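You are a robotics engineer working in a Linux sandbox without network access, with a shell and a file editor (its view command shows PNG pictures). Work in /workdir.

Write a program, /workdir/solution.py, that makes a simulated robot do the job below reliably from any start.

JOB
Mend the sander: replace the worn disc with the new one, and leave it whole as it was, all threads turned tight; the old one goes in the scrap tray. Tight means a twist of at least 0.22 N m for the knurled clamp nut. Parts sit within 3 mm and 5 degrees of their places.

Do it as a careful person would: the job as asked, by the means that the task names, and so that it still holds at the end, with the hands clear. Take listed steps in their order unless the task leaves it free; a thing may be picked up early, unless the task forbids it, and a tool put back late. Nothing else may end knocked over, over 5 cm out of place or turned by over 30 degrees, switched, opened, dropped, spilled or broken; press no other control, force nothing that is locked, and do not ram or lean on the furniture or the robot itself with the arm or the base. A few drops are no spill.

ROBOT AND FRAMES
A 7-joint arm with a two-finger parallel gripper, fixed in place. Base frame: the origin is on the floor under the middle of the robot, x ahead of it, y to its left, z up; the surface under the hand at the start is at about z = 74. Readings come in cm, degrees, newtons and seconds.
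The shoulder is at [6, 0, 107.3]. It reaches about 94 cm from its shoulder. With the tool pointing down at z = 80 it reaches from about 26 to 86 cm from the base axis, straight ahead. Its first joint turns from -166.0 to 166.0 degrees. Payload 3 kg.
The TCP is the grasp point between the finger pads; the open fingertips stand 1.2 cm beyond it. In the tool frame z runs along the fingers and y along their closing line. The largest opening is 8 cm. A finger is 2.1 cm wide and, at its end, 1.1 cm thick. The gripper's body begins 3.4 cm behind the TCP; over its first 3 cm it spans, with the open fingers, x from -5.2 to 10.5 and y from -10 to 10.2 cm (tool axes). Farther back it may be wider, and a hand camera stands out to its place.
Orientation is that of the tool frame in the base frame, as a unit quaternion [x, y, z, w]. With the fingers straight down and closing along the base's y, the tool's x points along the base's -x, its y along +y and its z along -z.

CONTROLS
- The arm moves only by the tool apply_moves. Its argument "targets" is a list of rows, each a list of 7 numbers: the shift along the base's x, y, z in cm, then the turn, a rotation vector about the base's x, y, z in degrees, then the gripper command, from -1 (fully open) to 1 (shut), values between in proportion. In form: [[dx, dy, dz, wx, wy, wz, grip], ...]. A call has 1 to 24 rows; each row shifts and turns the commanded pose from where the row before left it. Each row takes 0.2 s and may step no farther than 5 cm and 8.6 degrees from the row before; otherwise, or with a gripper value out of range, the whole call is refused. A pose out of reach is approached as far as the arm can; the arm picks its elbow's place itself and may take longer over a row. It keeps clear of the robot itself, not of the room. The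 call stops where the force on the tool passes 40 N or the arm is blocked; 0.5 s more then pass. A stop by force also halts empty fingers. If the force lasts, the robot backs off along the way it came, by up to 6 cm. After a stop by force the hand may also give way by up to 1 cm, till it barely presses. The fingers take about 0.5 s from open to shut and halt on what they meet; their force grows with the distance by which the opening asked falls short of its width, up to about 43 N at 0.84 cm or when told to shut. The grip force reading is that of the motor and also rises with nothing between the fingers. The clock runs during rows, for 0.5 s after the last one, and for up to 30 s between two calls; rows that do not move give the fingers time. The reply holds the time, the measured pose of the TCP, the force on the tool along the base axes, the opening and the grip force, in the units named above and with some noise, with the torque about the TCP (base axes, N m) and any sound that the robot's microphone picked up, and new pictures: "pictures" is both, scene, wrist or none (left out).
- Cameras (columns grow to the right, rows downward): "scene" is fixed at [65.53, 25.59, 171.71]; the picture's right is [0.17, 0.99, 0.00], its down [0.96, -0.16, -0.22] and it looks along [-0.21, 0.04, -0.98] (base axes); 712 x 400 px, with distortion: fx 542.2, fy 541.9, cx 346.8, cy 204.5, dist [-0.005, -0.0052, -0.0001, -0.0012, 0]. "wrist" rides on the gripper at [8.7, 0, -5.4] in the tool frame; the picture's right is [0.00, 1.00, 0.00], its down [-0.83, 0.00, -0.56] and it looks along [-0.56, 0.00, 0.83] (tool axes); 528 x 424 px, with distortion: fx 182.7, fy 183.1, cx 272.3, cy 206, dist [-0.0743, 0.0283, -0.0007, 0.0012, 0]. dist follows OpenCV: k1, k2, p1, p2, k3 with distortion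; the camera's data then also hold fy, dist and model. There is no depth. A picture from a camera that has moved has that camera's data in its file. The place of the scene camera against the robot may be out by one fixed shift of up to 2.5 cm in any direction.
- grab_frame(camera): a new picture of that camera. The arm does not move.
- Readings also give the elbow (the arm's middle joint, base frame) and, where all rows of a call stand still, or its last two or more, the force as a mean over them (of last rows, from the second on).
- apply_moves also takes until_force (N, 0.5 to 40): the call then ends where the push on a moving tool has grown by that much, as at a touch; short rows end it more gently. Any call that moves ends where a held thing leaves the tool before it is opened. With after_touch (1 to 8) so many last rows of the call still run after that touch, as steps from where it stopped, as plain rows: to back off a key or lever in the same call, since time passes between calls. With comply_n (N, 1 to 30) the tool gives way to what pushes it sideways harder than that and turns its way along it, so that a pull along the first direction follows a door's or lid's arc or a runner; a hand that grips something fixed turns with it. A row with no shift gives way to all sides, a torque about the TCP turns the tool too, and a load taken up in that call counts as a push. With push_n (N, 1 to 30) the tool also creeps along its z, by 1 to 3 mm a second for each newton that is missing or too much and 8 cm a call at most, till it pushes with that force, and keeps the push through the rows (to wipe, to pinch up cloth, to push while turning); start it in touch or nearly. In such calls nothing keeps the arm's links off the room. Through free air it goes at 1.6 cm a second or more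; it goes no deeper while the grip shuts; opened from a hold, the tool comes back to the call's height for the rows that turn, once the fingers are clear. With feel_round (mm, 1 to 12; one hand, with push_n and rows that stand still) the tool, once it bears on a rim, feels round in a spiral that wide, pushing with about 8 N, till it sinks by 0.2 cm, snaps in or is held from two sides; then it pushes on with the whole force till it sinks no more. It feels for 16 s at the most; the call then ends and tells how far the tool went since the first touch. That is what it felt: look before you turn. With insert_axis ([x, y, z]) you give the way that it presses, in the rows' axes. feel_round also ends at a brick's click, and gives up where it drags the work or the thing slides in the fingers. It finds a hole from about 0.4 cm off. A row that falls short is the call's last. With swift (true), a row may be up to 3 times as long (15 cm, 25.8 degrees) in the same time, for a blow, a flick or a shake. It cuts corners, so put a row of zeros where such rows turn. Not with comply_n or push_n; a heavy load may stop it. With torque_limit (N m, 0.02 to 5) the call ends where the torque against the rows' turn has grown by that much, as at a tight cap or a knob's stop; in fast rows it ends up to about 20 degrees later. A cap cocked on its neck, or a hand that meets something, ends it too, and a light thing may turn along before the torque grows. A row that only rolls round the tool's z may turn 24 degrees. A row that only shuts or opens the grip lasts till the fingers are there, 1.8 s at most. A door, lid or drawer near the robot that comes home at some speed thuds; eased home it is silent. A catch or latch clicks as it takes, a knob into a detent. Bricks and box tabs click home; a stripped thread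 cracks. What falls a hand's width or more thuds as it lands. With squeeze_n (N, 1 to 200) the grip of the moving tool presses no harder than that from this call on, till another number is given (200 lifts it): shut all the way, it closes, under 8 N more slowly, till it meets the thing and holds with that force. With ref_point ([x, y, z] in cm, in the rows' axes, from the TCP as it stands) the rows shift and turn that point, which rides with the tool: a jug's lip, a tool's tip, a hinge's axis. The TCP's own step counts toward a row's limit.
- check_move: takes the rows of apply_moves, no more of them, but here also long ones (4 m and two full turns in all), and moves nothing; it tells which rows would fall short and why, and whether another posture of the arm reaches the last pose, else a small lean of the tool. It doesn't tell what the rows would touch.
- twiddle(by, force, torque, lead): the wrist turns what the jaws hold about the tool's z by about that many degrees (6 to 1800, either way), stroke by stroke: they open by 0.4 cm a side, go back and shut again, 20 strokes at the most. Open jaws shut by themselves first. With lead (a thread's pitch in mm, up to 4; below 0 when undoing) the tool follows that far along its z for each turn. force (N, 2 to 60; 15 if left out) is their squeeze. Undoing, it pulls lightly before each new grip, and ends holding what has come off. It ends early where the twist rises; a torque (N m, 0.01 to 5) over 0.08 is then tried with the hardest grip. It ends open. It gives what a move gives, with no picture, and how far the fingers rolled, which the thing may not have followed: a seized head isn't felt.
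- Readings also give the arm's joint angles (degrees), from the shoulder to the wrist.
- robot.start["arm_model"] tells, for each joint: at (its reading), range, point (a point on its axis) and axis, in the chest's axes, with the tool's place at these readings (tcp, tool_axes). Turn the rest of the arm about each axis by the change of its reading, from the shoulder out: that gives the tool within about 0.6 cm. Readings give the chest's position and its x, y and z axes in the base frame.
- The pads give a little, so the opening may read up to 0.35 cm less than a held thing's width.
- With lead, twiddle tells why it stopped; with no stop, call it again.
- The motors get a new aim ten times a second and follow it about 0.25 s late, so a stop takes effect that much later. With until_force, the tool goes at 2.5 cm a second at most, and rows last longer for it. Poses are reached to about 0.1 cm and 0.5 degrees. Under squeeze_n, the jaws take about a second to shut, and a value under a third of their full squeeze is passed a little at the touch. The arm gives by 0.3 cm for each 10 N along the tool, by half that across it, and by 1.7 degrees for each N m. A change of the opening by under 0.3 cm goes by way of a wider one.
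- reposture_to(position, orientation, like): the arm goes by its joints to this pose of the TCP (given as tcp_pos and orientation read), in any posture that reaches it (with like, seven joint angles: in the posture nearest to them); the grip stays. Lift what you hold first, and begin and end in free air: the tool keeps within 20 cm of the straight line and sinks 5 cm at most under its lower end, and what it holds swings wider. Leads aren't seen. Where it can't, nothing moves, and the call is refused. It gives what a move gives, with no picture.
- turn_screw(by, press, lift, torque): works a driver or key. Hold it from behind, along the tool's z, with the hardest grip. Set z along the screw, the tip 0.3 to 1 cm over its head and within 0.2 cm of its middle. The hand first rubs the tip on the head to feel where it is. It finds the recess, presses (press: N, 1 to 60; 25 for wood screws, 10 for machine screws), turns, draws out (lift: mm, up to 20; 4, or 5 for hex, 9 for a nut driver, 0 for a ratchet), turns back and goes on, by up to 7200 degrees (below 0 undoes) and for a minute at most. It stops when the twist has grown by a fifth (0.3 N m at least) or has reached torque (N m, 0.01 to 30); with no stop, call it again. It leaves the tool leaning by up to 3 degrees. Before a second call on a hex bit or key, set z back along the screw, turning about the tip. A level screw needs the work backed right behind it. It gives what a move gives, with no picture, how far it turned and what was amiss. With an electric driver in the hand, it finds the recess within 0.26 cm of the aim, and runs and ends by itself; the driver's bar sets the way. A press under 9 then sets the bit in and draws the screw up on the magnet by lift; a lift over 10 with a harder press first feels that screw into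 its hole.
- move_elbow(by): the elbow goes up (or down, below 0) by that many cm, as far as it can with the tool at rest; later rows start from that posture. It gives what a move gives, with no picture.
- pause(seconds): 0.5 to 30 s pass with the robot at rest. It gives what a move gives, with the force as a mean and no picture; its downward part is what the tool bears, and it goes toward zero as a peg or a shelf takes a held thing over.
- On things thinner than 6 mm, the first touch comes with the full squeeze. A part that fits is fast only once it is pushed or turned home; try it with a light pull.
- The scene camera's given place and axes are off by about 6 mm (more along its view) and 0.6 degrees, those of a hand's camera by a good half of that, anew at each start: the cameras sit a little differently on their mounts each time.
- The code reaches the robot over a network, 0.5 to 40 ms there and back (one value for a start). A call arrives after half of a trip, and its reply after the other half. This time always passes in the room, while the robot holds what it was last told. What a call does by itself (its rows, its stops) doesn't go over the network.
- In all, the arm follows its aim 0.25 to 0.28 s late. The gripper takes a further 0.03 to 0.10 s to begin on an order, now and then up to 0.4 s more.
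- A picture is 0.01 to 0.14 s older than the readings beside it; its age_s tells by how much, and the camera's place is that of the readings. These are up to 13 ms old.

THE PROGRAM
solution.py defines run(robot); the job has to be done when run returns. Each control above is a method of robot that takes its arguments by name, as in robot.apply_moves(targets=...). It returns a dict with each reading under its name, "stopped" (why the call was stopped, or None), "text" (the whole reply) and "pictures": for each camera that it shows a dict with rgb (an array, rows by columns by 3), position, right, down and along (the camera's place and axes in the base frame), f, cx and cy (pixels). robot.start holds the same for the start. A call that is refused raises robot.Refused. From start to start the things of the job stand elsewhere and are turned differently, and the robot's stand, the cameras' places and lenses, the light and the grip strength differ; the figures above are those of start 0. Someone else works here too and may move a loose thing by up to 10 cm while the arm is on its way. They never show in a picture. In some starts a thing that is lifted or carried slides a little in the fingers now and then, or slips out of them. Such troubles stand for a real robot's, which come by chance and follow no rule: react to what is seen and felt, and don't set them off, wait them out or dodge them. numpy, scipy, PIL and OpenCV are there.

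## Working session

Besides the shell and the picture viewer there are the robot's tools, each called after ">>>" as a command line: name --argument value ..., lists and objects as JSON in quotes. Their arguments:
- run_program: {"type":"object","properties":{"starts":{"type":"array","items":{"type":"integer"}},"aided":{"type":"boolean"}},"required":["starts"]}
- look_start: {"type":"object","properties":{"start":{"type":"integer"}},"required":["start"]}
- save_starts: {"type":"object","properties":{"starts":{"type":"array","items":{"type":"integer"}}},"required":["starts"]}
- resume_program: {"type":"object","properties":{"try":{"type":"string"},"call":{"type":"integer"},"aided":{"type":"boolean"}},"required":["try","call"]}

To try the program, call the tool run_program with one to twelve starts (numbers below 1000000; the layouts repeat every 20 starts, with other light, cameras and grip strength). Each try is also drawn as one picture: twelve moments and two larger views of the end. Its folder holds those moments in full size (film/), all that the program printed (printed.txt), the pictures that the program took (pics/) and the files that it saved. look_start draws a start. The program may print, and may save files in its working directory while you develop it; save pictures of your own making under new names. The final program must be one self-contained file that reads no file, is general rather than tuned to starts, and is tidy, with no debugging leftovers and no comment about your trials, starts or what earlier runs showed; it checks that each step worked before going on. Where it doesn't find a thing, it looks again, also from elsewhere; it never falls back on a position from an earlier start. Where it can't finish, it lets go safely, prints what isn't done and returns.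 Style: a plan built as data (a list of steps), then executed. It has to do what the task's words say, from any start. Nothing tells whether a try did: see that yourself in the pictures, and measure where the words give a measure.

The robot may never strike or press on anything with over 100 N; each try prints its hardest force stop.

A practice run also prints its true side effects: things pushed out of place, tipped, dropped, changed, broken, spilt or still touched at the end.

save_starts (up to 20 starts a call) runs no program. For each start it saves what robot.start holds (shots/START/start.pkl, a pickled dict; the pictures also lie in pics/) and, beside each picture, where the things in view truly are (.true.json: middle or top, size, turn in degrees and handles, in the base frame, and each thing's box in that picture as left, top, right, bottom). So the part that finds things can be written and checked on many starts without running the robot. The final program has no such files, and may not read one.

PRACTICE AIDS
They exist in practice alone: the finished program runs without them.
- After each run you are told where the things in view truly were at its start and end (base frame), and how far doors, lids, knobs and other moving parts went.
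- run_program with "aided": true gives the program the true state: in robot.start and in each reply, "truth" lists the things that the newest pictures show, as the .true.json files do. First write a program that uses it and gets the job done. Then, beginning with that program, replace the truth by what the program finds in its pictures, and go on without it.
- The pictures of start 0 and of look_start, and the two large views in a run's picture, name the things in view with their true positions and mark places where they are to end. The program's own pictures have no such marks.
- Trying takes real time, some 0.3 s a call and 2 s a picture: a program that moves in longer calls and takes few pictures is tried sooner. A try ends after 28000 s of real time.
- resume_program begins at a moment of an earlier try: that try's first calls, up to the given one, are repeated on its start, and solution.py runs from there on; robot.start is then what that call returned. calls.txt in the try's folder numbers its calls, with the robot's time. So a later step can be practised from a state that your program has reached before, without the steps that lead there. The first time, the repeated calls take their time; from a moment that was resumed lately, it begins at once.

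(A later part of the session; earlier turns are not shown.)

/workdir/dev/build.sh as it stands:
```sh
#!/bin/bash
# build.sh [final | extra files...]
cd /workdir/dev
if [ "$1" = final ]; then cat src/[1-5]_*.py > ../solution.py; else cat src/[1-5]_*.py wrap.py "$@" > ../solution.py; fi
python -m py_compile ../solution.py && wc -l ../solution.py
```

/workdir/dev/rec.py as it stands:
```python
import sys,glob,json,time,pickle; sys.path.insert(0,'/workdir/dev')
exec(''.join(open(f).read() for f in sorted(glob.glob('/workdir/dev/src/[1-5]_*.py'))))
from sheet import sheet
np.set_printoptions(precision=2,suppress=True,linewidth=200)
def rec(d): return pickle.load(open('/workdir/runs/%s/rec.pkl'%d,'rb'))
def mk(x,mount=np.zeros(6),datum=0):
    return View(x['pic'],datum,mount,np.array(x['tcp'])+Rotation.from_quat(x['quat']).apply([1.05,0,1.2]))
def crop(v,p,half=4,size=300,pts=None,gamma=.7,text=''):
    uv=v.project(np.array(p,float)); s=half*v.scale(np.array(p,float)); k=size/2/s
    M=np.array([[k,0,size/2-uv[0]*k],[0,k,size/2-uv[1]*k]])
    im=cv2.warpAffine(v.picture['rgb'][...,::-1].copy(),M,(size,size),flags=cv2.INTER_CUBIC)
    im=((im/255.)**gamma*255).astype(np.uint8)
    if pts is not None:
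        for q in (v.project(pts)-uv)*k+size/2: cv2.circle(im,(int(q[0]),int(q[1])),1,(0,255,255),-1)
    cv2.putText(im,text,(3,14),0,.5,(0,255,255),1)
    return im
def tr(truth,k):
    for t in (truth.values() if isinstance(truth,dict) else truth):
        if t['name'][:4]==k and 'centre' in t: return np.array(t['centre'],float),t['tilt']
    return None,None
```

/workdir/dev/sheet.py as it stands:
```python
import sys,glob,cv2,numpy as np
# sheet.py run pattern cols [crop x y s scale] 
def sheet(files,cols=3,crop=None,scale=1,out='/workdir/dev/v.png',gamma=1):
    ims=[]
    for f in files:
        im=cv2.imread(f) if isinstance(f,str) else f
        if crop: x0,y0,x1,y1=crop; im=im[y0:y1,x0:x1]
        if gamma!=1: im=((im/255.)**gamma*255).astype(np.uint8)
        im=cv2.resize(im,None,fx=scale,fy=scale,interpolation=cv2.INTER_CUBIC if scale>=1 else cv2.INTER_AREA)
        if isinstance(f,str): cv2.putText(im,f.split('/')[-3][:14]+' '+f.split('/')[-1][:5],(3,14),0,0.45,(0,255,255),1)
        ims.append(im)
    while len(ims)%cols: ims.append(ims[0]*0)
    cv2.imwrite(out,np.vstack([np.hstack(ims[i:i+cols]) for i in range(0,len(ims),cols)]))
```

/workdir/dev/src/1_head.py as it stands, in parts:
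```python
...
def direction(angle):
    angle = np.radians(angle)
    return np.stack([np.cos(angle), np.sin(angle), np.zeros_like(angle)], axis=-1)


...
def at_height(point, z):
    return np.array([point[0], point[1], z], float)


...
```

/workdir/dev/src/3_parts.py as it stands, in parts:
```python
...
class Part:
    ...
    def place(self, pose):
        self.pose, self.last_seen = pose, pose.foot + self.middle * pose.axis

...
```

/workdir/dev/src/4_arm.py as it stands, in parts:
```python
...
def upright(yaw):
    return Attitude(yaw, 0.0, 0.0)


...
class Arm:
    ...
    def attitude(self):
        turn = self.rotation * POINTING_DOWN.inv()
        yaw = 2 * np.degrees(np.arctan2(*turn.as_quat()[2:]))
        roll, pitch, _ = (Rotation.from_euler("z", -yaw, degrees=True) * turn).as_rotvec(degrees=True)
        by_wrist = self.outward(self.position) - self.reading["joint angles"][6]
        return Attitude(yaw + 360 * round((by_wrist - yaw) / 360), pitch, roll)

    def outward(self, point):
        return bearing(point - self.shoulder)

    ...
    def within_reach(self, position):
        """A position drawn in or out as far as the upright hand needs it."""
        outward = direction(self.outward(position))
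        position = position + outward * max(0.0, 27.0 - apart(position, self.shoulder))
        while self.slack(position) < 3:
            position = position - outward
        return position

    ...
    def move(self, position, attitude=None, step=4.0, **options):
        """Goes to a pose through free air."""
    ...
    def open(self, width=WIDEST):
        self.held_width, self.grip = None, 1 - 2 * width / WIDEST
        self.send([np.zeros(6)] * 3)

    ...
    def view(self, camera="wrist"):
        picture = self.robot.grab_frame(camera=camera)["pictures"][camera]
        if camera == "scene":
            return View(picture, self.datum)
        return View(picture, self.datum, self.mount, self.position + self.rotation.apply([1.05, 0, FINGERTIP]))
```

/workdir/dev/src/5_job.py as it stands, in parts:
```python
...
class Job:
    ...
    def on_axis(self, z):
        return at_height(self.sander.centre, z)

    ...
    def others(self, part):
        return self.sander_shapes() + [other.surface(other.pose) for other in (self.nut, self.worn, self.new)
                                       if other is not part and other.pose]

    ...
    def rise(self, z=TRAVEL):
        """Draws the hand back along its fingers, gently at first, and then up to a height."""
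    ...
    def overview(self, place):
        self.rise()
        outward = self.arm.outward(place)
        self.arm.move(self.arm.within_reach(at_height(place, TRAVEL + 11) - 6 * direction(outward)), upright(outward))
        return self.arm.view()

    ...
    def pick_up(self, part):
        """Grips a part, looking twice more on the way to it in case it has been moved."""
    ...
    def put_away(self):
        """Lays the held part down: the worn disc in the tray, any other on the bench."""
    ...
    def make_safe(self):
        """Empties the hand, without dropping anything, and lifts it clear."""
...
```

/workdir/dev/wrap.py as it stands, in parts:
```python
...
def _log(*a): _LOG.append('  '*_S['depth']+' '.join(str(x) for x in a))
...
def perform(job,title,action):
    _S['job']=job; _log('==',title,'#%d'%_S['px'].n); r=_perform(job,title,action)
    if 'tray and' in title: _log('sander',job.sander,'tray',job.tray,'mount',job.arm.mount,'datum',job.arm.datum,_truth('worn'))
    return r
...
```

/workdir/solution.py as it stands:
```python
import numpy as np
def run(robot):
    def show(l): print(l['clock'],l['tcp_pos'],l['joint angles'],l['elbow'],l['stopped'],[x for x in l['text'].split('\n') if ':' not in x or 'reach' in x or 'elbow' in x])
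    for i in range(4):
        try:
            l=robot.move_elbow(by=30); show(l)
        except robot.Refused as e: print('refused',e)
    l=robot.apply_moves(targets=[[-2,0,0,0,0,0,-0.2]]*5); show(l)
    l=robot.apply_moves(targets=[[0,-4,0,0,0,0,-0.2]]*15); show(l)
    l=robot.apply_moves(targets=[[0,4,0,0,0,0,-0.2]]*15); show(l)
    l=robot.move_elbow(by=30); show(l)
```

View /workdir/dev/v.png

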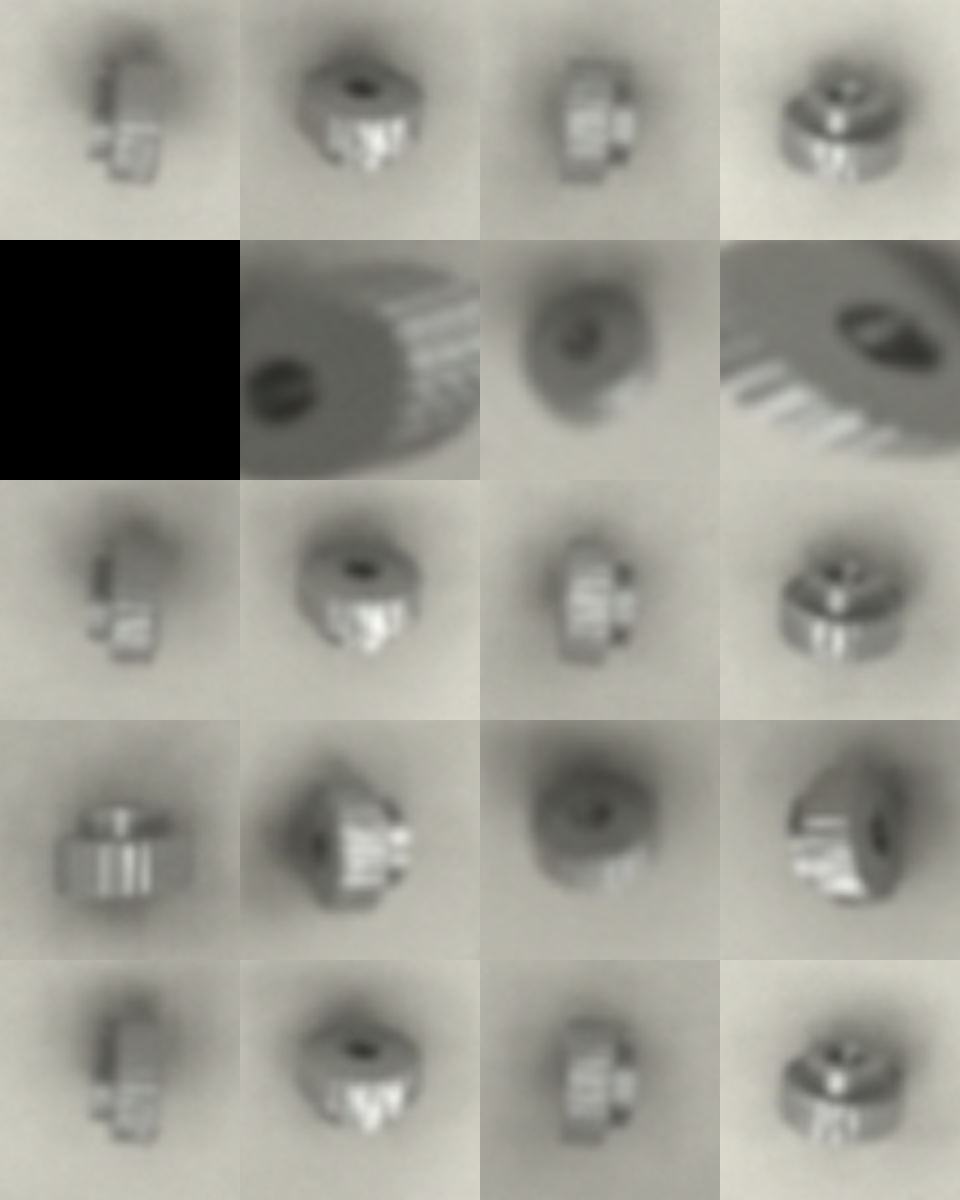

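```bash
cd /workdir; cat > dev/t5.py <<'EOF'
exec(open('/workdir/dev/rec.py').read())
import os
out=[]
for d in sorted(os.listdir('/workdir/runs')):
    if not os.path.exists('/workdir/runs/%s/rec.pkl'%d): continue
    try: R=rec(d)
    except Exception as e: print(d,e); continue
    if not isinstance(R,dict): continue
    for k,s in enumerate(R.get('searches',[])):
        if s['part']!='clamp nut': continue
        c,t=tr(s['truth'],'knur')
        shots=[R['shots'][i] for i in s['shots']]
        cs=[tr(x['truth'],'knur') for x in shots]; cs=[x for x in cs if x[0] is not None]
        out.append(dict(d=d,k=k,s=s,shots=shots,c=c,t=t,seen=len(cs)))
        print(d,k,s['near'],c,t,len(cs))
pickle.dump(out,open('/workdir/dev/nuts.pkl','wb')); print(len(out))
EOF
python dev/t5.py; nproc; ls -la dev/nuts.pkl
```

```text
015_start21 4 [34.21 52.85 90.  ] [28.  50.6 74.9] 180 4
015_start21 5 [28.04 50.6  74.73] [28.  50.6 74.9] 180 4
017_start22 0 [38.42 40.72 90.79] [38.5 40.7 74.9] 0 4
017_start22 1 [43.07 45.34 90.86] [-41.7 186.    0.9] 180 4
017_start22 2 [57.96 39.25 75.67] [-41.7 186.    0.9] 180 4
017_start22 3 [57.47 44.67 75.66] [-41.7 186.    0.9] 180 4
017_start22 4 [56.57 37.6  77.05] [-41.7 186.    0.9] 180 4
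017_start22 5 [56.86 43.08 75.67] [-41.7 186.    0.9] 180 4
017_start22 6 [57.35 36.67 76.39] [-41.7 186.    0.9] 180 4
017_start22 7 [54.21 35.08 75.68] [-41.7 186.    0.9] 180 4
017_start22 8 [50.22 49.14 85.08] [-41.7 186.    0.9] 180 4
017_start23 0 [54.45 35.07 90.71] [54.5 35.  74.9] 0 4
017_start23 1 [49.66 41.13 90.84] [49.6 41.  74.9] 0 4
017_start23 2 [41.47 35.27 90.93] [35.9 36.  75.7] 90 4
017_start23 3 [60.66 49.   74.9 ] [60.9 48.8 74.9] 0 4
017_start23 4 [60.86 48.86 74.9 ] [63.9 56.6 74.9] 0 4
017_start23 5 [63.72 56.56 74.92] [63.9 56.6 74.9] 0 4
017_start23 6 [44.3  33.53 90.8 ] [37.6 42.2 75.4] 52 4
017_start23 7 [37.58 42.26 75.72] [37.6 42.2 75.4] 52 4
017_start23 8 [64.76 45.08 74.9 ] [64.8 44.9 74.9] 0 4
017_start23 9 [36.69 35.69 90.66] [36.7 35.6 74.9] 0 4
017_start24 0 [33.1  51.15 90.59] [33.2 51.2 74.9] 0 4
017_start24 1 [33.74 36.22 90.71] [28.3 31.6 74.9] 0 4
017_start24 2 [28.41 31.75 74.99] [28.3 31.6 74.9] 0 4
017_start24 3 [37.71 47.83 90.73] [52.6 51.1 74.9] 180 4
017_start24 4 [52.56 51.07 74.98] [52.6 51.1 74.9] 180 4
017_start24 5 [54.26 55.66 74.9 ] [52.3 56.8 74.9] 0 4
017_start24 6 [33.74 40.6  90.76] [20.6 54.2 74.9] 0 4
017_start24 7 [20.6  54.18 74.8 ] [20.6 54.2 74.9] 0 4
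017_start24 8 [25.95 36.49 90.9 ] [26.  36.5 74.9] 0 4
017_start25 0 [52.35 39.64 90.67] [52.3 39.6 87.9] 0 4
017_start25 1 [42.52 37.59 89.72] [52.3 39.6 87.9] 0 4
017_start25 2 [59.05 49.61 90.66] [59.  49.6 74.9] 0 4
017_start25 3 [40.42 40.52 90.89] [40.4 40.6 74.9] 0 4
017_start25 4 [43.7  38.37 90.78] [35.5 30.2 74.9] 180 4
017_start25 5 [35.35 30.27 74.98] [35.5 30.2 74.9] 180 4
017_start25 6 [34.23 35.62 74.9 ] [32.9 38.3 74.9] 0 4
017_start25 7 [47.96 42.43 90.71] [43.7 48.3 74.9] 180 4
017_start25 8 [43.58 48.4  74.99] [43.7 48.3 74.9] 180 4
017_start25 9 [43.27 48.4  75.11] [45.8 48.7 74.9] 180 0
017_start25 10 [34.15 35.7  74.9 ] [34.8 33.  74.9] 180 4
017_start25 11 [34.27 35.66 74.9 ] [34.  38.5 74.9] 0 4
019_start27 0 [48.88 43.23 90.66] [48.8 43.1 87.9] 0 4
019_start27 1 [30.69 46.92 76.6 ] [30.7 46.9 74.9] 0 4
020_start35 0 [50.   -8.98 90.74] None None 0
023_start40 6 [35.93 38.17 90.66] None None 0
023_start40 7 [50.75 36.1  76.  ] None None 0
023_start40 8 [55.88 36.06 88.  ] None None 0
023_start40 9 [38.41 31.7  74.  ] None None 0
023_start40 10 [47.12 36.82 74.86] None None 0
023_start40 11 [43.38 49.01 74.  ] None None 0
023_start40 12 [50.92 18.75 74.  ] None None 0
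023_start40 13 [70.15 20.77 76.87] None None 0
023_start40 14 [60.84 53.36 74.  ] None None 0
023_start40 15 [68.38 23.11 74.  ] None None 0
023_start40 16 [62.68 38.02 75.6 ] None None 0
023_start40 17 [73.35 40.41 74.  ] None None 0
023_start40 18 [60.85 37.52 75.68] None None 0
023_start40 19 [19.01 26.86 74.  ] None None 0
023_start40 20 [35.93 38.17 90.66] None None 0
023_start40 21 [47.16 36.9  74.85] None None 0
023_start40 22 [55.88 36.06 88.  ] None None 0
023_start40 23 [38.41 31.7  74.  ] None None 0
023_start40 24 [43.38 49.01 74.  ] None None 0
023_start40 25 [50.92 18.75 74.  ] None None 0
023_start40 26 [70.13 20.83 76.69] None None 0
023_start40 27 [60.84 53.36 74.  ] None None 0
023_start40 28 [60.03 42.27 76.46] None None 0
023_start40 29 [68.38 23.11 74.  ] None None 0
023_start40 30 [62.59 38.09 75.61] None None 0
023_start40 31 [73.35 40.41 74.  ] None None 0
023_start40 32 [70.93 22.43 81.44] None None 0
023_start40 33 [19.01 26.86 74.  ] None None 0
023_start40 34 [35.93 38.17 90.66] None None 0
023_start40 35 [51.06 36.17 75.63] None None 0
023_start40 36 [55.88 36.06 88.  ] None None 0
023_start40 37 [38.41 31.7  74.  ] None None 0
023_start40 38 [43.38 49.01 74.  ] None None 0
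023_start40 39 [50.92 18.75 74.  ] None None 0
023_start40 40 [70.47 20.92 76.62] None None 0
023_start40 41 [60.84 53.36 74.  ] None None 0
023_start40 42 [59.65 42.66 76.55] None None 0
023_start40 43 [68.38 23.11 74.  ] None None 0
023_start40 44 [62.67 37.97 75.61] None None 0
023_start40 45 [73.35 40.41 74.  ] None None 0
023_start40 46 [59.49 28.25 78.57] None None 0
023_start40 47 [19.01 26.86 74.  ] None None 0
023_start40 48 [35.93 38.17 90.66] None None 0
023_start40 49 [47.17 36.89 74.72] None None 0
023_start40 50 [55.88 36.06 88.  ] None None 0
023_start40 51 [38.41 31.7  74.  ] None None 0
023_start40 52 [43.38 49.01 74.  ] None None 0
023_start40 53 [50.92 18.75 74.  ] None None 0
023_start40 54 [70.27 20.93 76.67] None None 0
023_start40 55 [60.84 53.36 74.  ] None None 0
023_start40 56 [68.38 23.11 74.  ] None None 0
023_start40 57 [62.65 38.02 75.61] None None 0
023_start40 58 [73.35 40.41 74.  ] None None 0
023_start40 59 [70.89 22.39 80.96] None None 0
023_start40 60 [19.01 26.86 74.  ] None None 0
023_start40 61 [35.93 38.17 90.66] None None 0
023_start40 62 [50.9  36.35 75.75] None None 0
023_start40 63 [55.88 36.06 88.  ] None None 0
023_start40 64 [38.41 31.7  74.  ] None None 0
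023_start40 65 [47.12 36.68 74.77] None None 0
023_start40 66 [35.93 38.17 90.66] None None 0
023_start40 67 [47.18 36.9  74.72] None None 0
023_start40 68 [55.88 36.06 88.  ] None None 0
023_start40 69 [38.41 31.7  74.  ] None None 0
023_start40 70 [47.22 36.74 74.7 ] None None 0
023_start43 1 [52.88 49.03 74.9 ] None None 0
023_start47 1 [28.72 45.04 78.55] None None 0
025_start49 1 [63.38 49.47 74.9 ] None None 0
025_start49 2 [70.37 51.31 74.78] None None 0
025_start50 0 [47.37 62.82 90.55] None None 0
025_start50 1 [40.66 64.5  74.99] None None 0
025_start50 3 [21.41 52.63 74.9 ] None None 0
025_start50 4 [21.24 56.71 74.9 ] None None 0
025_start53 0 [48.79 43.11 90.8 ] None None 0
025_start55 1 [68.04 -0.91 78.52] None None 0
025_start55 2 [67.8  -0.63 90.77] None None 0
025_start55 3 [72.72 -5.81 74.95] None None 0
025_start55 4 [73.13 -6.25 74.9 ] None None 0
025_start55 5 [68.15 -1.17 74.9 ] None None 0
029_start36 0 [52.34 32.52 74.  ] [66.6 46.6 74.9] 0 4
029_start36 1 [66.2  46.23 75.37] [66.6 46.6 74.9] 0 4
029_start36 2 [52.34 32.52 88.  ] [66.6 46.6 74.9] 0 4
029_start36 3 [65.45 45.   76.96] [66.6 46.6 74.9] 0 4
035_start42 3 [45.02 61.13 78.54] [45.  61.  74.9] 0 4
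035_start42 4 [45.   61.   90.76] [32.6 57.9 74.9] 180 4
035_start42 5 [32.77 57.92 74.98] [32.6 57.9 74.9] 180 4
035_start42 6 [28.83 63.07 74.9 ] [28.5 63.1 75.7] 90 4
035_start42 7 [48.79 43.14 88.  ] [28.5 63.1 75.7] 90 4
035_start42 8 [29.6  62.6  75.36] [28.5 63.1 75.7] 90 4
035_start42 9 [36.29 56.09 74.  ] [28.5 63.1 75.7] 90 4
035_start42 10 [29.08 62.94 75.68] [28.5 63.1 75.7] 90 4
035_start42 11 [31.32 38.79 74.  ] [28.5 63.1 75.7] 90 4
035_start42 12 [53.75 60.44 74.  ] [28.5 63.1 75.7] 90 4
035_start42 13 [43.83 25.84 74.  ] [28.5 63.1 75.7] 90 4
035_start56 3 [66.47 46.47 74.9 ] [58.5 47.9 74.9] 0 4
035_start56 4 [58.62 47.76 74.91] [58.5 47.9 74.9] 0 4
141
2
-rw-r--r-- 1 agent agent 380746420 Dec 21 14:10 dev/nuts.pkl
```

```bash
cd /workdir; cat > dev/x11.py <<'EOF'
def _set(job,place,tag):
    arm=job.arm; job.rise(); i0=len(_SHOTS); geo=[]
    up=arm.attitude.yaw<arm.outward(place)+45
    for rel in (np.arange(-90,181,45) if up else np.arange(180,-91,-45)):
        for el in (30,43):
            yaw=arm.outward(place)+rel
            short=np.tan(np.radians(el))*(TRAVEL+5.4-77)-8.7
            arm.move(arm.within_reach(at_height(place,TRAVEL)-short*direction(yaw)),upright(yaw)); arm.view(); geo.append((int(rel),el))
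    _S['searches'].append(dict(part='set',tag=tag,geo=geo,shots=list(range(i0,len(_SHOTS))),others=job.others(job.nut),near=place,mount=arm.mount,datum=arm.datum,sander=tuple(job.sander),tray=tuple(job.tray),truth=dict(_T),bare=job.bare_bench))
    _log('set',tag,_T['knur'],arm.reading['joint angles'])
def _turn(job):
    nut=job.nut; job.arm.view(); t=_T['knur']; c=np.array(t['centre'],float)
    if 60<t['tilt']<120: return
    nut.place(Pose(at_height(c,BENCH+1.8),-UP))
    la=job.look_again; job.look_again=lambda p: job.arm.view()
    try: job.pick_up(nut); job.put_away()
    finally: job.look_again=la
def _collect(job):
    for rep in range(2):
        _turn(job); job.overview(job.nut.last_seen)
        c=np.array(_T['knur']['centre'],float)
        _set(job,c+np.r_[np.random.uniform(-1.5,1.5,2),0],'centred')
        if rep==0:
            _set(job,job.on_axis(BENCH)+12*direction(np.float64(np.random.uniform(0,360))),'ring')
            job.nut.pose=None
            try: job.pick_up(job.nut); job.put_away(); job.overview(job.nut.last_seen)
            except Setback: job.make_safe()
            _set(job,np.array(_T['knur']['centre'],float),'after')
ATTEMPTS=2
PLAN[4:]=[('collect',_collect)]
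EOF
python - <<'EOF'
import re
s=open('/workdir/dev/wrap.py').read()
s=s.replace("        s.n+=1\n","        s.n+=1\n        if 'joint angles' in l: _S['j']=np.maximum(_S.get('j',0),np.abs(l['joint angles']))\n",1)
s=s.replace("    if 'tray and' in title:","    _log('max joints',_S.pop('j',None))\n    if 'tray and' in title:",1)
open('/workdir/dev/wrap.py','w').write(s)
EOF
dev/build.sh x11.py
```

```text
1356 ../solution.py
```

>>> run_program --starts '[42,41,44,45,46,49,54,58]' --aided true

```text
start 42: the program ran to its end; ended at 599 s after 326 calls; force stops 0; side effects: none; picture: runs/038_start42/film.png
truly, at the start (base frame, cm): new disc middle [34.0, 50.3, 75.4], turned -169.0 degrees; knurled clamp nut middle [48.8, 43.1, 87.1], turned -45.0 degrees; worn disc middle [48.8, 43.1, 84.8], turned -45.0 degrees; scrap tray top [62.2, 28.3, 74.4], turned -45.0 degrees
truly, at the end (base frame, cm): new disc middle [34.0, 50.3, 75.4], turned -169.0 degrees; knurled clamp nut middle [34.5, 62.7, 75.7], turned -100.0 degrees; worn disc middle [48.8, 43.1, 84.8], turned -45.0 degrees; scrap tray top [62.2, 28.3, 74.4], turned -45.0 degrees
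While trying to take off the clamp nut and lay it on the bench: it slipped out of the fingers.
Done: the new disc is on, the nut is tight and the worn disc is in the scrap tray.

start 41: the program ran to its end; ended at 519 s after 306 calls; force stops 0; side effects: none; picture: runs/038_start41/film.png
truly, at the start (base frame, cm): new disc middle [52.7, 65.9, 75.4], turned 55.0 degrees; knurled clamp nut middle [52.3, 46.7, 87.1], turned -45.0 degrees; worn disc middle [52.3, 46.7, 84.8], turned -45.0 degrees; scrap tray top [65.8, 31.8, 74.4], turned -45.0 degrees; scrap tray middle [65.8, 31.8, 77.0], turned -45.0 degrees
truly, at the end (base frame, cm): new disc middle [52.7, 65.9, 75.4], turned 55.0 degrees; knurled clamp nut middle [29.5, 57.8, 75.6], turned 60.0 degrees; worn disc middle [52.3, 46.7, 84.8], turned -45.0 degrees; scrap tray top [65.8, 31.8, 74.4], turned -45.0 degrees
While trying to collect: it slipped out of the fingers.
Done: the new disc is on, the nut is tight and the worn disc is in the scrap tray.

start 44: the program ran to its end; ended at 782 s after 385 calls; force stops 0; side effects: none; picture: runs/038_start44/film.png
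truly, at the start (base frame, cm): new disc middle [19.0, 46.7, 75.4], turned -130.0 degrees; knurled clamp nut middle [38.2, 39.6, 87.1], turned -45.0 degrees; worn disc middle [38.2, 39.6, 84.8], turned -45.0 degrees; scrap tray top [51.6, 24.7, 74.4], turned -45.0 degrees
truly, at the end (base frame, cm): new disc middle [19.0, 46.7, 75.4], turned -130.0 degrees; knurled clamp nut middle [54.4, 56.8, 75.6], turned 69.0 degrees; worn disc middle [38.2, 39.6, 84.8], turned -45.0 degrees; scrap tray top [51.6, 24.7, 74.4], turned -45.0 degrees; scrap tray middle [51.6, 24.7, 77.0], turned -45.0 degrees
Done: the new disc is on, the nut is tight and the worn disc is in the scrap tray.

start 45: the program ran to its end; ended at 447 s after 274 calls; force stops 0; side effects: none; picture: runs/038_start45/film.png
truly, at the start (base frame, cm): new disc middle [41.2, 59.4, 75.4], turned -133.0 degrees; knurled clamp nut middle [52.3, 39.6, 87.1], turned -45.0 degrees; worn disc middle [52.3, 39.6, 84.8], turned -45.0 degrees; scrap tray top [65.8, 24.8, 74.4], turned -45.0 degrees; scrap tray middle [65.8, 24.8, 77.0], turned -45.0 degrees
truly, at the end (base frame, cm): new disc middle [41.2, 59.4, 75.4], turned -133.0 degrees; knurled clamp nut middle [28.9, 50.4, 75.6], turned -140.0 degrees; worn disc middle [52.3, 39.6, 84.8], turned -45.0 degrees; scrap tray top [65.8, 24.8, 74.4], turned -45.0 degrees
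Done: the new disc is on, the nut is tight and the worn disc is in the scrap tray.

start 46: the program ran to its end; ended at 494 s after 298 calls; force stops 0; side effects: none; picture: runs/038_start46/film.png
truly, at the start (base frame, cm): new disc middle [47.7, 48.0, 75.4], turned -28.0 degrees; knurled clamp nut middle [55.9, 36.1, 87.1], turned -45.0 degrees; worn disc middle [55.9, 36.1, 84.8], turned -45.0 degrees; scrap tray top [69.3, 21.2, 74.4], turned -45.0 degrees
truly, at the end (base frame, cm): new disc middle [47.7, 48.0, 75.4], turned -28.0 degrees; knurled clamp nut middle [32.6, 42.3, 74.9], turned -91.0 degrees; worn disc middle [55.9, 36.1, 84.8], turned -45.0 degrees; scrap tray top [69.3, 21.2, 74.4], turned -45.0 degrees
Done: the new disc is on, the nut is tight and the worn disc is in the scrap tray.

start 49: the program ran to its end; ended at 495 s after 291 calls; force stops 0; side effects: none; picture: runs/038_start49/film.png
truly, at the start (base frame, cm): new disc middle [38.8, 53.9, 75.4], turned 169.0 degrees; knurled clamp nut middle [45.2, 39.6, 87.1], turned -45.0 degrees; worn disc middle [45.2, 39.6, 84.8], turned -45.0 degrees; scrap tray top [58.7, 24.8, 74.4], turned -45.0 degrees; scrap tray middle [58.7, 24.8, 77.0], turned -45.0 degrees
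truly, at the end (base frame, cm): new disc middle [38.8, 53.9, 75.4], turned 169.0 degrees; knurled clamp nut middle [21.9, 52.7, 75.6], turned 107.0 degrees; worn disc middle [45.2, 39.6, 84.8], turned -45.0 degrees; scrap tray top [58.7, 24.8, 74.4], turned -45.0 degrees; coarse disc pack middle [-7.4, 82.4, 74.7], turned -59.0 degrees
Done: the new disc is on, the nut is tight and the worn disc is in the scrap tray.

start 54: the program ran to its end; ended at 771 s after 373 calls; force stops 0; side effects: none; picture: runs/038_start54/film.png
truly, at the start (base frame, cm): new disc middle [32.2, 50.6, 75.4], turned 83.0 degrees; knurled clamp nut middle [45.3, 39.6, 87.1], turned -45.0 degrees; worn disc middle [45.3, 39.6, 84.8], turned -45.0 degrees; scrap tray top [58.7, 24.7, 74.4], turned -45.0 degrees
truly, at the end (base frame, cm): new disc middle [32.2, 50.6, 75.4], turned 83.0 degrees; knurled clamp nut middle [49.3, 60.8, 75.6], turned 73.0 degrees; worn disc middle [45.3, 39.6, 84.8], turned -45.0 degrees; scrap tray top [58.7, 24.7, 74.4], turned -45.0 degrees; scrap tray middle [58.7, 24.7, 77.0], turned -45.0 degrees
Done: the new disc is on, the nut is tight and the worn disc is in the scrap tray.

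start 58: the program ran to its end; ended at 492 s after 297 calls; force stops 0; side effects: none; picture: runs/038_start58/film.png
truly, at the start (base frame, cm): new disc middle [48.1, 60.1, 75.4], turned 55.0 degrees; knurled clamp nut middle [55.9, 43.1, 87.1], turned -45.0 degrees; worn disc middle [55.9, 43.1, 84.8], turned -45.0 degrees; scrap tray top [69.3, 28.3, 74.4], turned -45.0 degrees
truly, at the end (base frame, cm): new disc middle [48.1, 60.1, 75.4], turned 55.0 degrees; knurled clamp nut middle [38.9, 40.1, 75.6], turned -150.0 degrees; worn disc middle [55.9, 43.1, 84.8], turned -45.0 degrees; scrap tray top [69.3, 28.3, 74.4], turned -45.0 degrees; scrap tray middle [69.3, 28.3, 77.0], turned -45.0 degrees
While trying to collect: the arm fell short of its aim.
While trying to collect: the arm fell short of its aim.
Not done: collect.
```

```bash
cd /workdir; for d in runs/038_*; do echo == $d; grep -E '^ *set |max joints|search|!!' $d/log.txt | sed -E 's/^ +//; s/\{.*centre.: (\[[^]]*\]).*tilt.: ([0-9]+).*\}/\1 tilt \2/' | cut -c1-170; done; grep -m1 '^ *set ' runs/038_start42/log.txt
```

```text
== runs/038_start41
max joints [ 45.2   9.2   0.1 111.5   0.1  59.5   0.2]
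max joints [ 52.8  35.5  36.1 107.1  23.3  54.  166.3]
max joints None
max joints [ 58.1  49.7  33.3 102.6  25.1  53.8 121.7]
lay_down [30.29 58.72 74.  ] 152.53 #113 t 235 !! it slipped out of the fingers
carry_to [30.29 58.72 74.  ] (152.53,56.00,0.00) #113 t 235 !! it slipped out of the fingers
set centred [28.4, 60.3, 74.9] tilt 0 [44.5, 52.9, 41.0, 70.4, -34.2, 68.6, -164.9]
set ring [28.4, 60.3, 74.9] tilt 0 [42.6, 17.1, 22.4, 119.5, -9.5, 44.9, 107.7]
search . . [30.33 58.64 74.9 ] 18 #209 t 361 -> (0.78,Pose([28.43 60.18 74.02] tilt 4 az 119)) centre [28.4  60.23 74.92] TRUE [28.4, 60.3, 74.9] tilt 0
set after [44.2, 56.8, 74.9] tilt 0 [29.0, 60.5, 49.1, 61.7, -43.0, 74.5, -163.3]
set centred [29.5, 57.8, 75.6] tilt 90 [34.6, 50.1, 46.0, 79.2, -37.0, 66.3, -161.7]
max joints [ 76.4  60.5  61.5 144.8  67.1  96.3 164.9]
== runs/038_start42
max joints [ 80.2   5.9  35.1 117.5   3.7  57.9   2.9]
max joints [ 84.2  30.9  44.2 119.3  26.4  50.4 179.9]
max joints None
lay_down [44.86 61.11 74.  ] 182.54 #96 t 196 !! it slipped out of the fingers
carry_to [44.86 61.11 74.  ] (182.54,0.00,0.00) #96 t 196 !! it slipped out of the fingers
search . . [45.12 59.14 90.6 ] 18 #110 t 221 -> (0.84,Pose([42.28 51.91 75.82] tilt 173 az 119)) centre [42.23 52.01 74.93] TRUE [42.2, 52.0, 74.9] tilt 180
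search . . [42.23 52.01 74.93] 18 #118 t 244 -> (0.77,Pose([42.22 51.93 75.75] tilt 177 az 127)) centre [42.19 51.97 74.85] TRUE [42.2, 52.0, 74.9] tilt 180
max joints [ 93.5  56.7  38.3 116.2  58.7  94.2 174.3]
set centred [34.5, 62.7, 75.7] tilt 90 [56.0, 51.7, 16.8, 62.4, -14.1, 67.9, -173.9]
set ring [34.5, 62.7, 75.7] tilt 90 [42.1, 6.1, 20.6, 134.8, -3.9, 39.5, 105.9]
pick_up clamp nut #216 t 409 !! the clamp nut is not where it was
search . . [34.89 63.19 74.9 ] 18 #224 t 421 -> (0.45,Pose([37.7  69.32 87.84] tilt 137 az -47)) centre [38.13 68.87 87.19] TRUE [34.5, 62.7, 75.7] tilt 90
search . . [38.13 68.87 87.19] 18 #232 t 443 -> (0.48,Pose([46.55 50.95 76.18] tilt 123 az 133)) centre [46.03 51.5  75.69] TRUE [34.5, 62.7, 75.7] tilt 90
search . . [48.78 43.12 88.  ] 18 #240 t 466 -> (0.53,Pose([37.5  61.57 76.26] tilt 57 az -156)) centre [36.81 61.27 76.75] TRUE [34.5, 62.7, 75.7] tilt 90
search . . [36.81 61.27 76.75] 18 #248 t 488 -> (0.48,Pose([33.77 62.89 75.74] tilt 88 az -12)) centre [34.65 62.7  75.77] TRUE [34.5, 62.7, 75.7] tilt 90
search . . [36.28 56.07 74.  ] 18 #256 t 510 -> (0.44,Pose([41.58 55.92 87.14] tilt 118 az 133)) centre [41.04 56.51 86.72] TRUE [34.5, 62.7, 75.7] tilt 90
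search . . [41.04 56.51 86.72] 18 #264 t 531 -> (0.59,Pose([35.76 62.32 76.13] tilt 120 az 163)) centre [35.02 62.55 75.68] TRUE [34.5, 62.7, 75.7] tilt 90
set after [34.5, 62.7, 75.7] tilt 90 [40.8, 60.2, 45.9, 59.4, -40.2, 74.7, -164.9]
set centred [34.5, 62.7, 75.7] tilt 90 [38.7, 60.8, 50.2, 61.9, -43.9, 75.0, -163.1]
max joints [101.5  60.8  63.  158.5  58.3  93.2 177.4]
== runs/038_start44
max joints [ 76.8  17.6  24.9 140.9   8.9  55.5   7. ]
max joints [ 70.1  13.   20.6 140.    7.6  41.7 180. ]
max joints None
max joints [ 73.6  55.   22.3 135.9  19.9  57.8 156.8]
set centred [54.4, 56.8, 75.6] tilt 90 [37.9, 50.8, 20.0, 64.5, -16.9, 67.1, -172.6]
set ring [54.4, 56.8, 75.6] tilt 90 [49.4, 9.9, 27.2, 130.1, -6.8, 41.3, 107.1]
pick_up clamp nut #181 t 311 !! the clamp nut is not to be seen
locate clamp nut #181 t 311 !! the clamp nut is not to be seen
search . . [54.16 55.62 74.9 ] 18 #189 t 323 -> (0.47,Pose([55.3  56.51 75.66] tilt 95 az 158)) centre [54.47 56.85 75.59] TRUE [54.4, 56.8, 75.6] tilt 90
search . . [38.17 39.6  88.  ] 18 #197 t 348 -> (0.49,Pose([53.47 55.52 75.82] tilt 102 az 77)) centre [53.67 56.37 75.62] TRUE [54.4, 56.8, 75.6] tilt 90
search . . [53.67 56.37 75.62] 18 #205 t 372 -> (0.49,Pose([55.19 56.58 75.64] tilt 88 az 160)) centre [54.34 56.89 75.67] TRUE [54.4, 56.8, 75.6] tilt 90
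search . . [55.47 44.56 74.  ] 18 #213 t 395 -> (0.48,Pose([55.18 56.49 75.55] tilt 89 az 159)) centre [54.34 56.81 75.57] TRUE [54.4, 56.8, 75.6] tilt 90
search . . [54.34 56.81 75.57] 18 #221 t 418 -> (0.52,Pose([55.28 56.65 75.7 ] tilt 91 az 162)) centre [54.42 56.93 75.69] TRUE [54.4, 56.8, 75.6] tilt 90
search . . [42.52 57.07 74.  ] 18 #229 t 440 -> (0.58,Pose([55.18 56.5  75.7 ] tilt 89 az 156)) centre [54.35 56.86 75.72] TRUE [54.4, 56.8, 75.6] tilt 90
search . . [54.35 56.86 75.72] 18 #237 t 461 -> (0.53,Pose([55.24 56.66 75.67] tilt 89 az 161)) centre [54.39 56.96 75.69] TRUE [54.4, 56.8, 75.6] tilt 90
search . . [51.12 27.1  74.  ] 18 #245 t 484 -> (0.43,Pose([46.23 41.76 75.66] tilt 73 az -135)) centre [45.62 41.15 75.92] TRUE [54.4, 56.8, 75.6] tilt 90
search . . [25.22 52.1  74.  ] 18 #253 t 508 -> (0.39,Pose([31.   42.72 75.2 ] tilt 47 az -11)) centre [31.64 42.59 75.82] TRUE [54.4, 56.8, 75.6] tilt 90
search . . [33.82 22.14 74.  ] 18 #261 t 532 -> (0.38,Pose([27.72 35.72 87.07] tilt 55 az -5)) centre [28.45 35.66 87.59] TRUE [54.4, 56.8, 75.6] tilt 90
search . . [20.87 34.64 74.  ] 18 #269 t 554 -> (0.47,Pose([39.26 28.6  79.88] tilt 123 az 141)) centre [38.67 29.07 79.39] TRUE [54.4, 56.8, 75.6] tilt 90
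search . . [38.67 29.07 79.39] 18 #277 t 577 -> (0.38,Pose([45.14 42.01 76.78] tilt 91 az -143)) centre [44.43 41.47 76.77] TRUE [54.4, 56.8, 75.6] tilt 90
search . . [74.7  50.08 74.  ] 18 #285 t 600 -> (0.44,Pose([58.87 46.32 90.15] tilt 127 az 49)) centre [59.35 46.87 89.61] TRUE [54.4, 56.8, 75.6] tilt 90
search . . [59.35 46.87 89.61] 18 #293 t 623 -> (0.51,Pose([55.46 56.37 75.91] tilt 102 az 158)) centre [54.64 56.71 75.72] TRUE [54.4, 56.8, 75.6] tilt 90
search . . [47.36 76.47 74.  ] 18 #301 t 646 -> (0.61,Pose([55.18 56.5  75.81] tilt 91 az 157)) centre [54.35 56.85 75.79] TRUE [54.4, 56.8, 75.6] tilt 90
search . . [54.35 56.85 75.79] 18 #309 t 668 -> (0.54,Pose([55.24 56.6  75.75] tilt 91 az 160)) centre [54.39 56.91 75.74] TRUE [54.4, 56.8, 75.6] tilt 90
search . . [65.51 13.2  74.  ] 18 #317 t 692 -> (0.41,Pose([78.97  0.03 76.36] tilt 102 az -127)) centre [78.44 -0.67 76.16] TRUE [54.4, 56.8, 75.6] tilt 90
search . . [10.84 66.   74.  ] 18 #325 t 718 -> (0.40,Pose([-0.62 60.2  77.56] tilt 72 az -46)) centre [-0.03 59.59 77.84] TRUE [54.4, 56.8, 75.6] tilt 90
set after [54.4, 56.8, 75.6] tilt 90 [-110.4, -55.5, 145.2, 61.8, 30.0, 71.0, -192.1]
set centred [54.4, 56.8, 75.6] tilt 90 [-108.0, -56.8, 141.9, 61.2, 32.7, 71.7, -192.7]
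max joints [128.   69.5 149.9 165.9  68.5  81.9 198.5]
== runs/038_start45
max joints [ 41.9   4.8   2.5 117.2   0.2  58.2   0.3]
max joints [ 47.7  26.4  31.2 119.5  17.   48.9 171. ]
max joints None
max joints [ 47.8  63.   40.1 114.6  38.6  64.4 169.1]
set centred [29.7, 48.2, 74.9] tilt 0 [34.2, 32.5, 34.7, 100.8, -22.3, 54.0, -166.4]
set ring [29.7, 48.2, 74.9] tilt 0 [67.7, 35.2, -12.4, 89.8, 8.6, 55.8, 94.1]
pick_up clamp nut #182 t 313 !! the clamp nut is not where it was
search . . [28.51 49.59 74.9 ] 18 #190 t 324 -> (0.76,Pose([30.02 47.82 74.15] tilt 12 az 133)) centre [29.89 47.96 75.03] TRUE [29.7, 48.2, 74.9] tilt 0
set after [24.3, 41.5, 74.9] tilt 0 [82.8, 14.4, -16.8, 123.0, 6.2, 43.5, -184.2]
set centred [28.9, 50.4, 75.6] tilt 90 [71.4, 27.8, -8.0, 101.5, 4.6, 51.0, -182.8]
max joints [100.5  66.7  38.  165.7  74.5 103.1 184.2]
== runs/038_start46
max joints [ 26.8   4.   11.6 118.3   0.8  57.9   0.9]
max joints [ 32.3  31.9  47.2 116.   28.1  50.5 162.6]
max joints None
max joints [ 31.3  72.1  40.9 113.4  39.7  71.3 170.9]
set centred [32.9, 43.0, 74.9] tilt 0 [34.0, 21.3, 25.0, 114.1, -11.9, 46.8, -172.1]
set ring [32.9, 43.0, 74.9] tilt 0 [57.2, 28.7, -24.5, 103.1, 14.4, 51.5, 91.1]
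search . . [31.86 44.24 74.9 ] 18 #197 t 331 -> (0.79,Pose([33.03 42.92 73.99] tilt 4 az 124)) centre [33.   42.97 74.89] TRUE [32.9, 43.0, 74.9] tilt 0
set after [62.0, 52.0, 74.9] tilt 0 [36.3, 50.3, 10.8, 63.5, -9.1, 66.9, -175.9]
set centred [32.6, 42.3, 74.9] tilt 0 [64.0, 23.3, -7.0, 108.8, 3.7, 48.4, -182.1]
max joints [ 88.3  74.2  41.3 158.3  51.9 101.9 182.2]
== runs/038_start49
max joints [ 37.4   6.8   6.9 131.4   0.9  55.6   0.6]
max joints [ 41.5  19.9  38.6 130.6  17.1  44.6 172.9]
max joints None
max joints [ 41.3  68.   34.9 126.   33.4  67.8 172.4]
set centred [21.3, 54.9, 75.6] tilt 90 [45.7, 39.9, 36.0, 90.2, -26.2, 58.5, -165.3]
set ring [21.3, 54.9, 75.6] tilt 90 [35.3, 9.6, 34.1, 131.4, -8.1, 41.0, 108.1]
search . . [21.27 53.59 74.9 ] 18 #192 t 336 -> (0.60,Pose([20.43 54.66 75.67] tilt 90 az 13)) centre [21.31 54.86 75.66] TRUE [21.3, 54.9, 75.6] tilt 90
set after [20.8, 51.3, 74.9] tilt 0 [22.5, 44.9, 61.4, 102.1, -45.1, 61.3, -153.4]
set centred [21.9, 52.7, 75.6] tilt 90 [70.7, 27.8, 4.2, 101.2, -2.1, 51.0, -178.6]
max joints [109.6  69.9  69.3 154.9  91.9 110.3 178.6]
== runs/038_start54
max joints [ 66.5   4.9  22.  128.5   2.1  56.3   1.2]
max joints [ 69.3  20.2  27.3 130.3  13.9  45.5 178.6]
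max joints None
max joints [ 72.1  57.3  27.1 126.   14.5  59.8 134.6]
set centred [49.3, 60.8, 75.6] tilt 90 [42.4, 52.4, 19.8, 61.7, -16.5, 68.5, -172.8]
set ring [49.3, 60.8, 75.6] tilt 90 [57.0, 19.7, -13.1, 114.6, 5.6, 46.3, 97.0]
pick_up clamp nut #177 t 317 !! the clamp nut is not to be seen
locate clamp nut #177 t 317 !! the clamp nut is not to be seen
search . . [49.2  59.51 74.9 ] 18 #185 t 329 -> (0.46,Pose([50.21 60.44 75.62] tilt 94 az 163)) centre [49.35 60.7  75.55] TRUE [49.3, 60.8, 75.6] tilt 90
search . . [45.25 39.6  88.  ] 18 #193 t 354 -> (0.42,Pose([48.29 58.34 76.24] tilt 134 az 40)) centre [48.79 58.75 75.62] TRUE [49.3, 60.8, 75.6] tilt 90
search . . [49.6  57.07 74.  ] 18 #201 t 378 -> (0.45,Pose([52.61 38.41 75.7 ] tilt 74 az 33)) centre [53.33 38.88 75.95] TRUE [49.3, 60.8, 75.6] tilt 90
search . . [53.33 38.88 75.95] 18 #209 t 401 -> (0.37,Pose([55.65 33.1  76.19] tilt 101 az 132)) centre [55.06 33.76 76.02] TRUE [49.3, 60.8, 75.6] tilt 90
search . . [32.3 52.1 74. ] 18 #217 t 424 -> (0.58,Pose([49.98 60.3  75.62] tilt 89 az 161)) centre [49.14 60.6  75.64] TRUE [49.3, 60.8, 75.6] tilt 90
search . . [49.14 60.6  75.64] 18 #225 t 447 -> (0.49,Pose([50.23 60.51 75.54] tilt 93 az 166)) centre [49.36 60.73 75.5 ] TRUE [49.3, 60.8, 75.6] tilt 90
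search . . [62.55 44.56 74.  ] 18 #233 t 470 -> (0.67,Pose([50.17 60.31 75.67] tilt 94 az 165)) centre [49.3  60.54 75.61] TRUE [49.3, 60.8, 75.6] tilt 90
search . . [49.3  60.54 75.61] 18 #241 t 493 -> (0.51,Pose([50.18 60.53 75.6 ] tilt 92 az 166)) centre [49.3  60.74 75.57] TRUE [49.3, 60.8, 75.6] tilt 90
search . . [27.95 34.64 74.  ] 18 #249 t 516 -> (0.53,Pose([47.2  28.3  79.45] tilt 131 az 142)) centre [46.67 28.72 78.86] TRUE [49.3, 60.8, 75.6] tilt 90
search . . [46.67 28.72 78.86] 18 #257 t 540 -> (0.35,Pose([44.47 34.1  76.84] tilt 85 az -132)) centre [43.87 33.43 76.92] TRUE [49.3, 60.8, 75.6] tilt 90
search . . [58.2 27.1 74. ] 18 #265 t 562 -> (0.41,Pose([52.6  42.21 75.39] tilt 75 az -135)) centre [51.99 41.6  75.63] TRUE [49.3, 60.8, 75.6] tilt 90
search . . [40.9  22.13 74.  ] 18 #273 t 585 -> (0.39,Pose([22.43 27.92 76.36] tilt 77 az 45)) centre [23.05 28.54 76.56] TRUE [49.3, 60.8, 75.6] tilt 90
search . . [54.44 76.47 74.  ] 18 #281 t 610 -> (0.50,Pose([50.17 60.6  75.6 ] tilt 91 az 163)) centre [49.31 60.86 75.59] TRUE [49.3, 60.8, 75.6] tilt 90
search . . [49.31 60.86 75.59] 18 #289 t 632 -> (0.48,Pose([50.16 60.49 75.59] tilt 92 az 165)) centre [49.3  60.72 75.55] TRUE [49.3, 60.8, 75.6] tilt 90
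search . . [17.91 66.   74.  ] 18 #297 t 656 -> (0.43,Pose([ 2.95 71.46 85.4 ] tilt 34 az -134)) centre [ 2.6  71.1  86.15] TRUE [49.3, 60.8, 75.6] tilt 90
search . . [81.78 50.07 74.  ] 18 #305 t 681 -> (0.41,Pose([62.86 36.02 86.81] tilt 111 az 44)) centre [63.47 36.6  86.49] TRUE [49.3, 60.8, 75.6] tilt 90
search . . [72.58 13.2  74.  ] 18 #313 t 704 -> (0.41,Pose([80.12 -6.76 77.74] tilt 77 az 42)) centre [80.77 -6.17 77.94] TRUE [49.3, 60.8, 75.6] tilt 90
set after [49.3, 60.8, 75.6] tilt 90 [34.6, 57.4, 47.8, 67.0, -41.0, 72.3, 115.6]
set centred [49.3, 60.8, 75.6] tilt 90 [19.8, 72.8, 73.1, 61.5, -66.6, 84.0, -157.4]
max joints [ 81.3  74.1  75.3 159.6  67.7  85.2 184.2]
== runs/038_start58
max joints [ 45.4  11.    4.2 109.1   1.   60.2   1. ]
max joints [ 53.1  34.6  31.9 107.5  20.1  53.6 168. ]
max joints None
max joints [ 48.8  36.1  31.  133.6  22.7  51.4 123.6]
set centred [39.8, 37.7, 74.9] tilt 0 [69.3, 20.6, -21.3, 114.7, 10.0, 46.3, -186.4]
set ring [39.8, 37.7, 74.9] tilt 0 [96.7, 58.3, -59.1, 76.6, 49.9, 72.5, 75.9]
search . . [37.86 39.2  74.9 ] 18 #188 t 323 -> (0.83,Pose([39.84 37.84 73.92] tilt 2 az -32)) centre [39.87 37.82 74.82] TRUE [39.8, 37.7, 74.9] tilt 0
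set after [41.8, 37.2, 74.9] tilt 0 [78.4, 27.9, -35.3, 107.9, 20.5, 50.8, -193.1]
max joints [164.4  73.5 114.  158.7  75.   91.1 193.1]
set centred {'name': 'knurled clamp nut', 'centre': [34.5, 62.7, 75.7], 'size': [3.4, 3.4, 1.8], 'yaw': -100.0, 'tilt': 90, 'foot_top_z': [73.3, 78.1]} [56.0, 51.7, 16.8, 62.4, -14.1, 67.9, -173.9]
```

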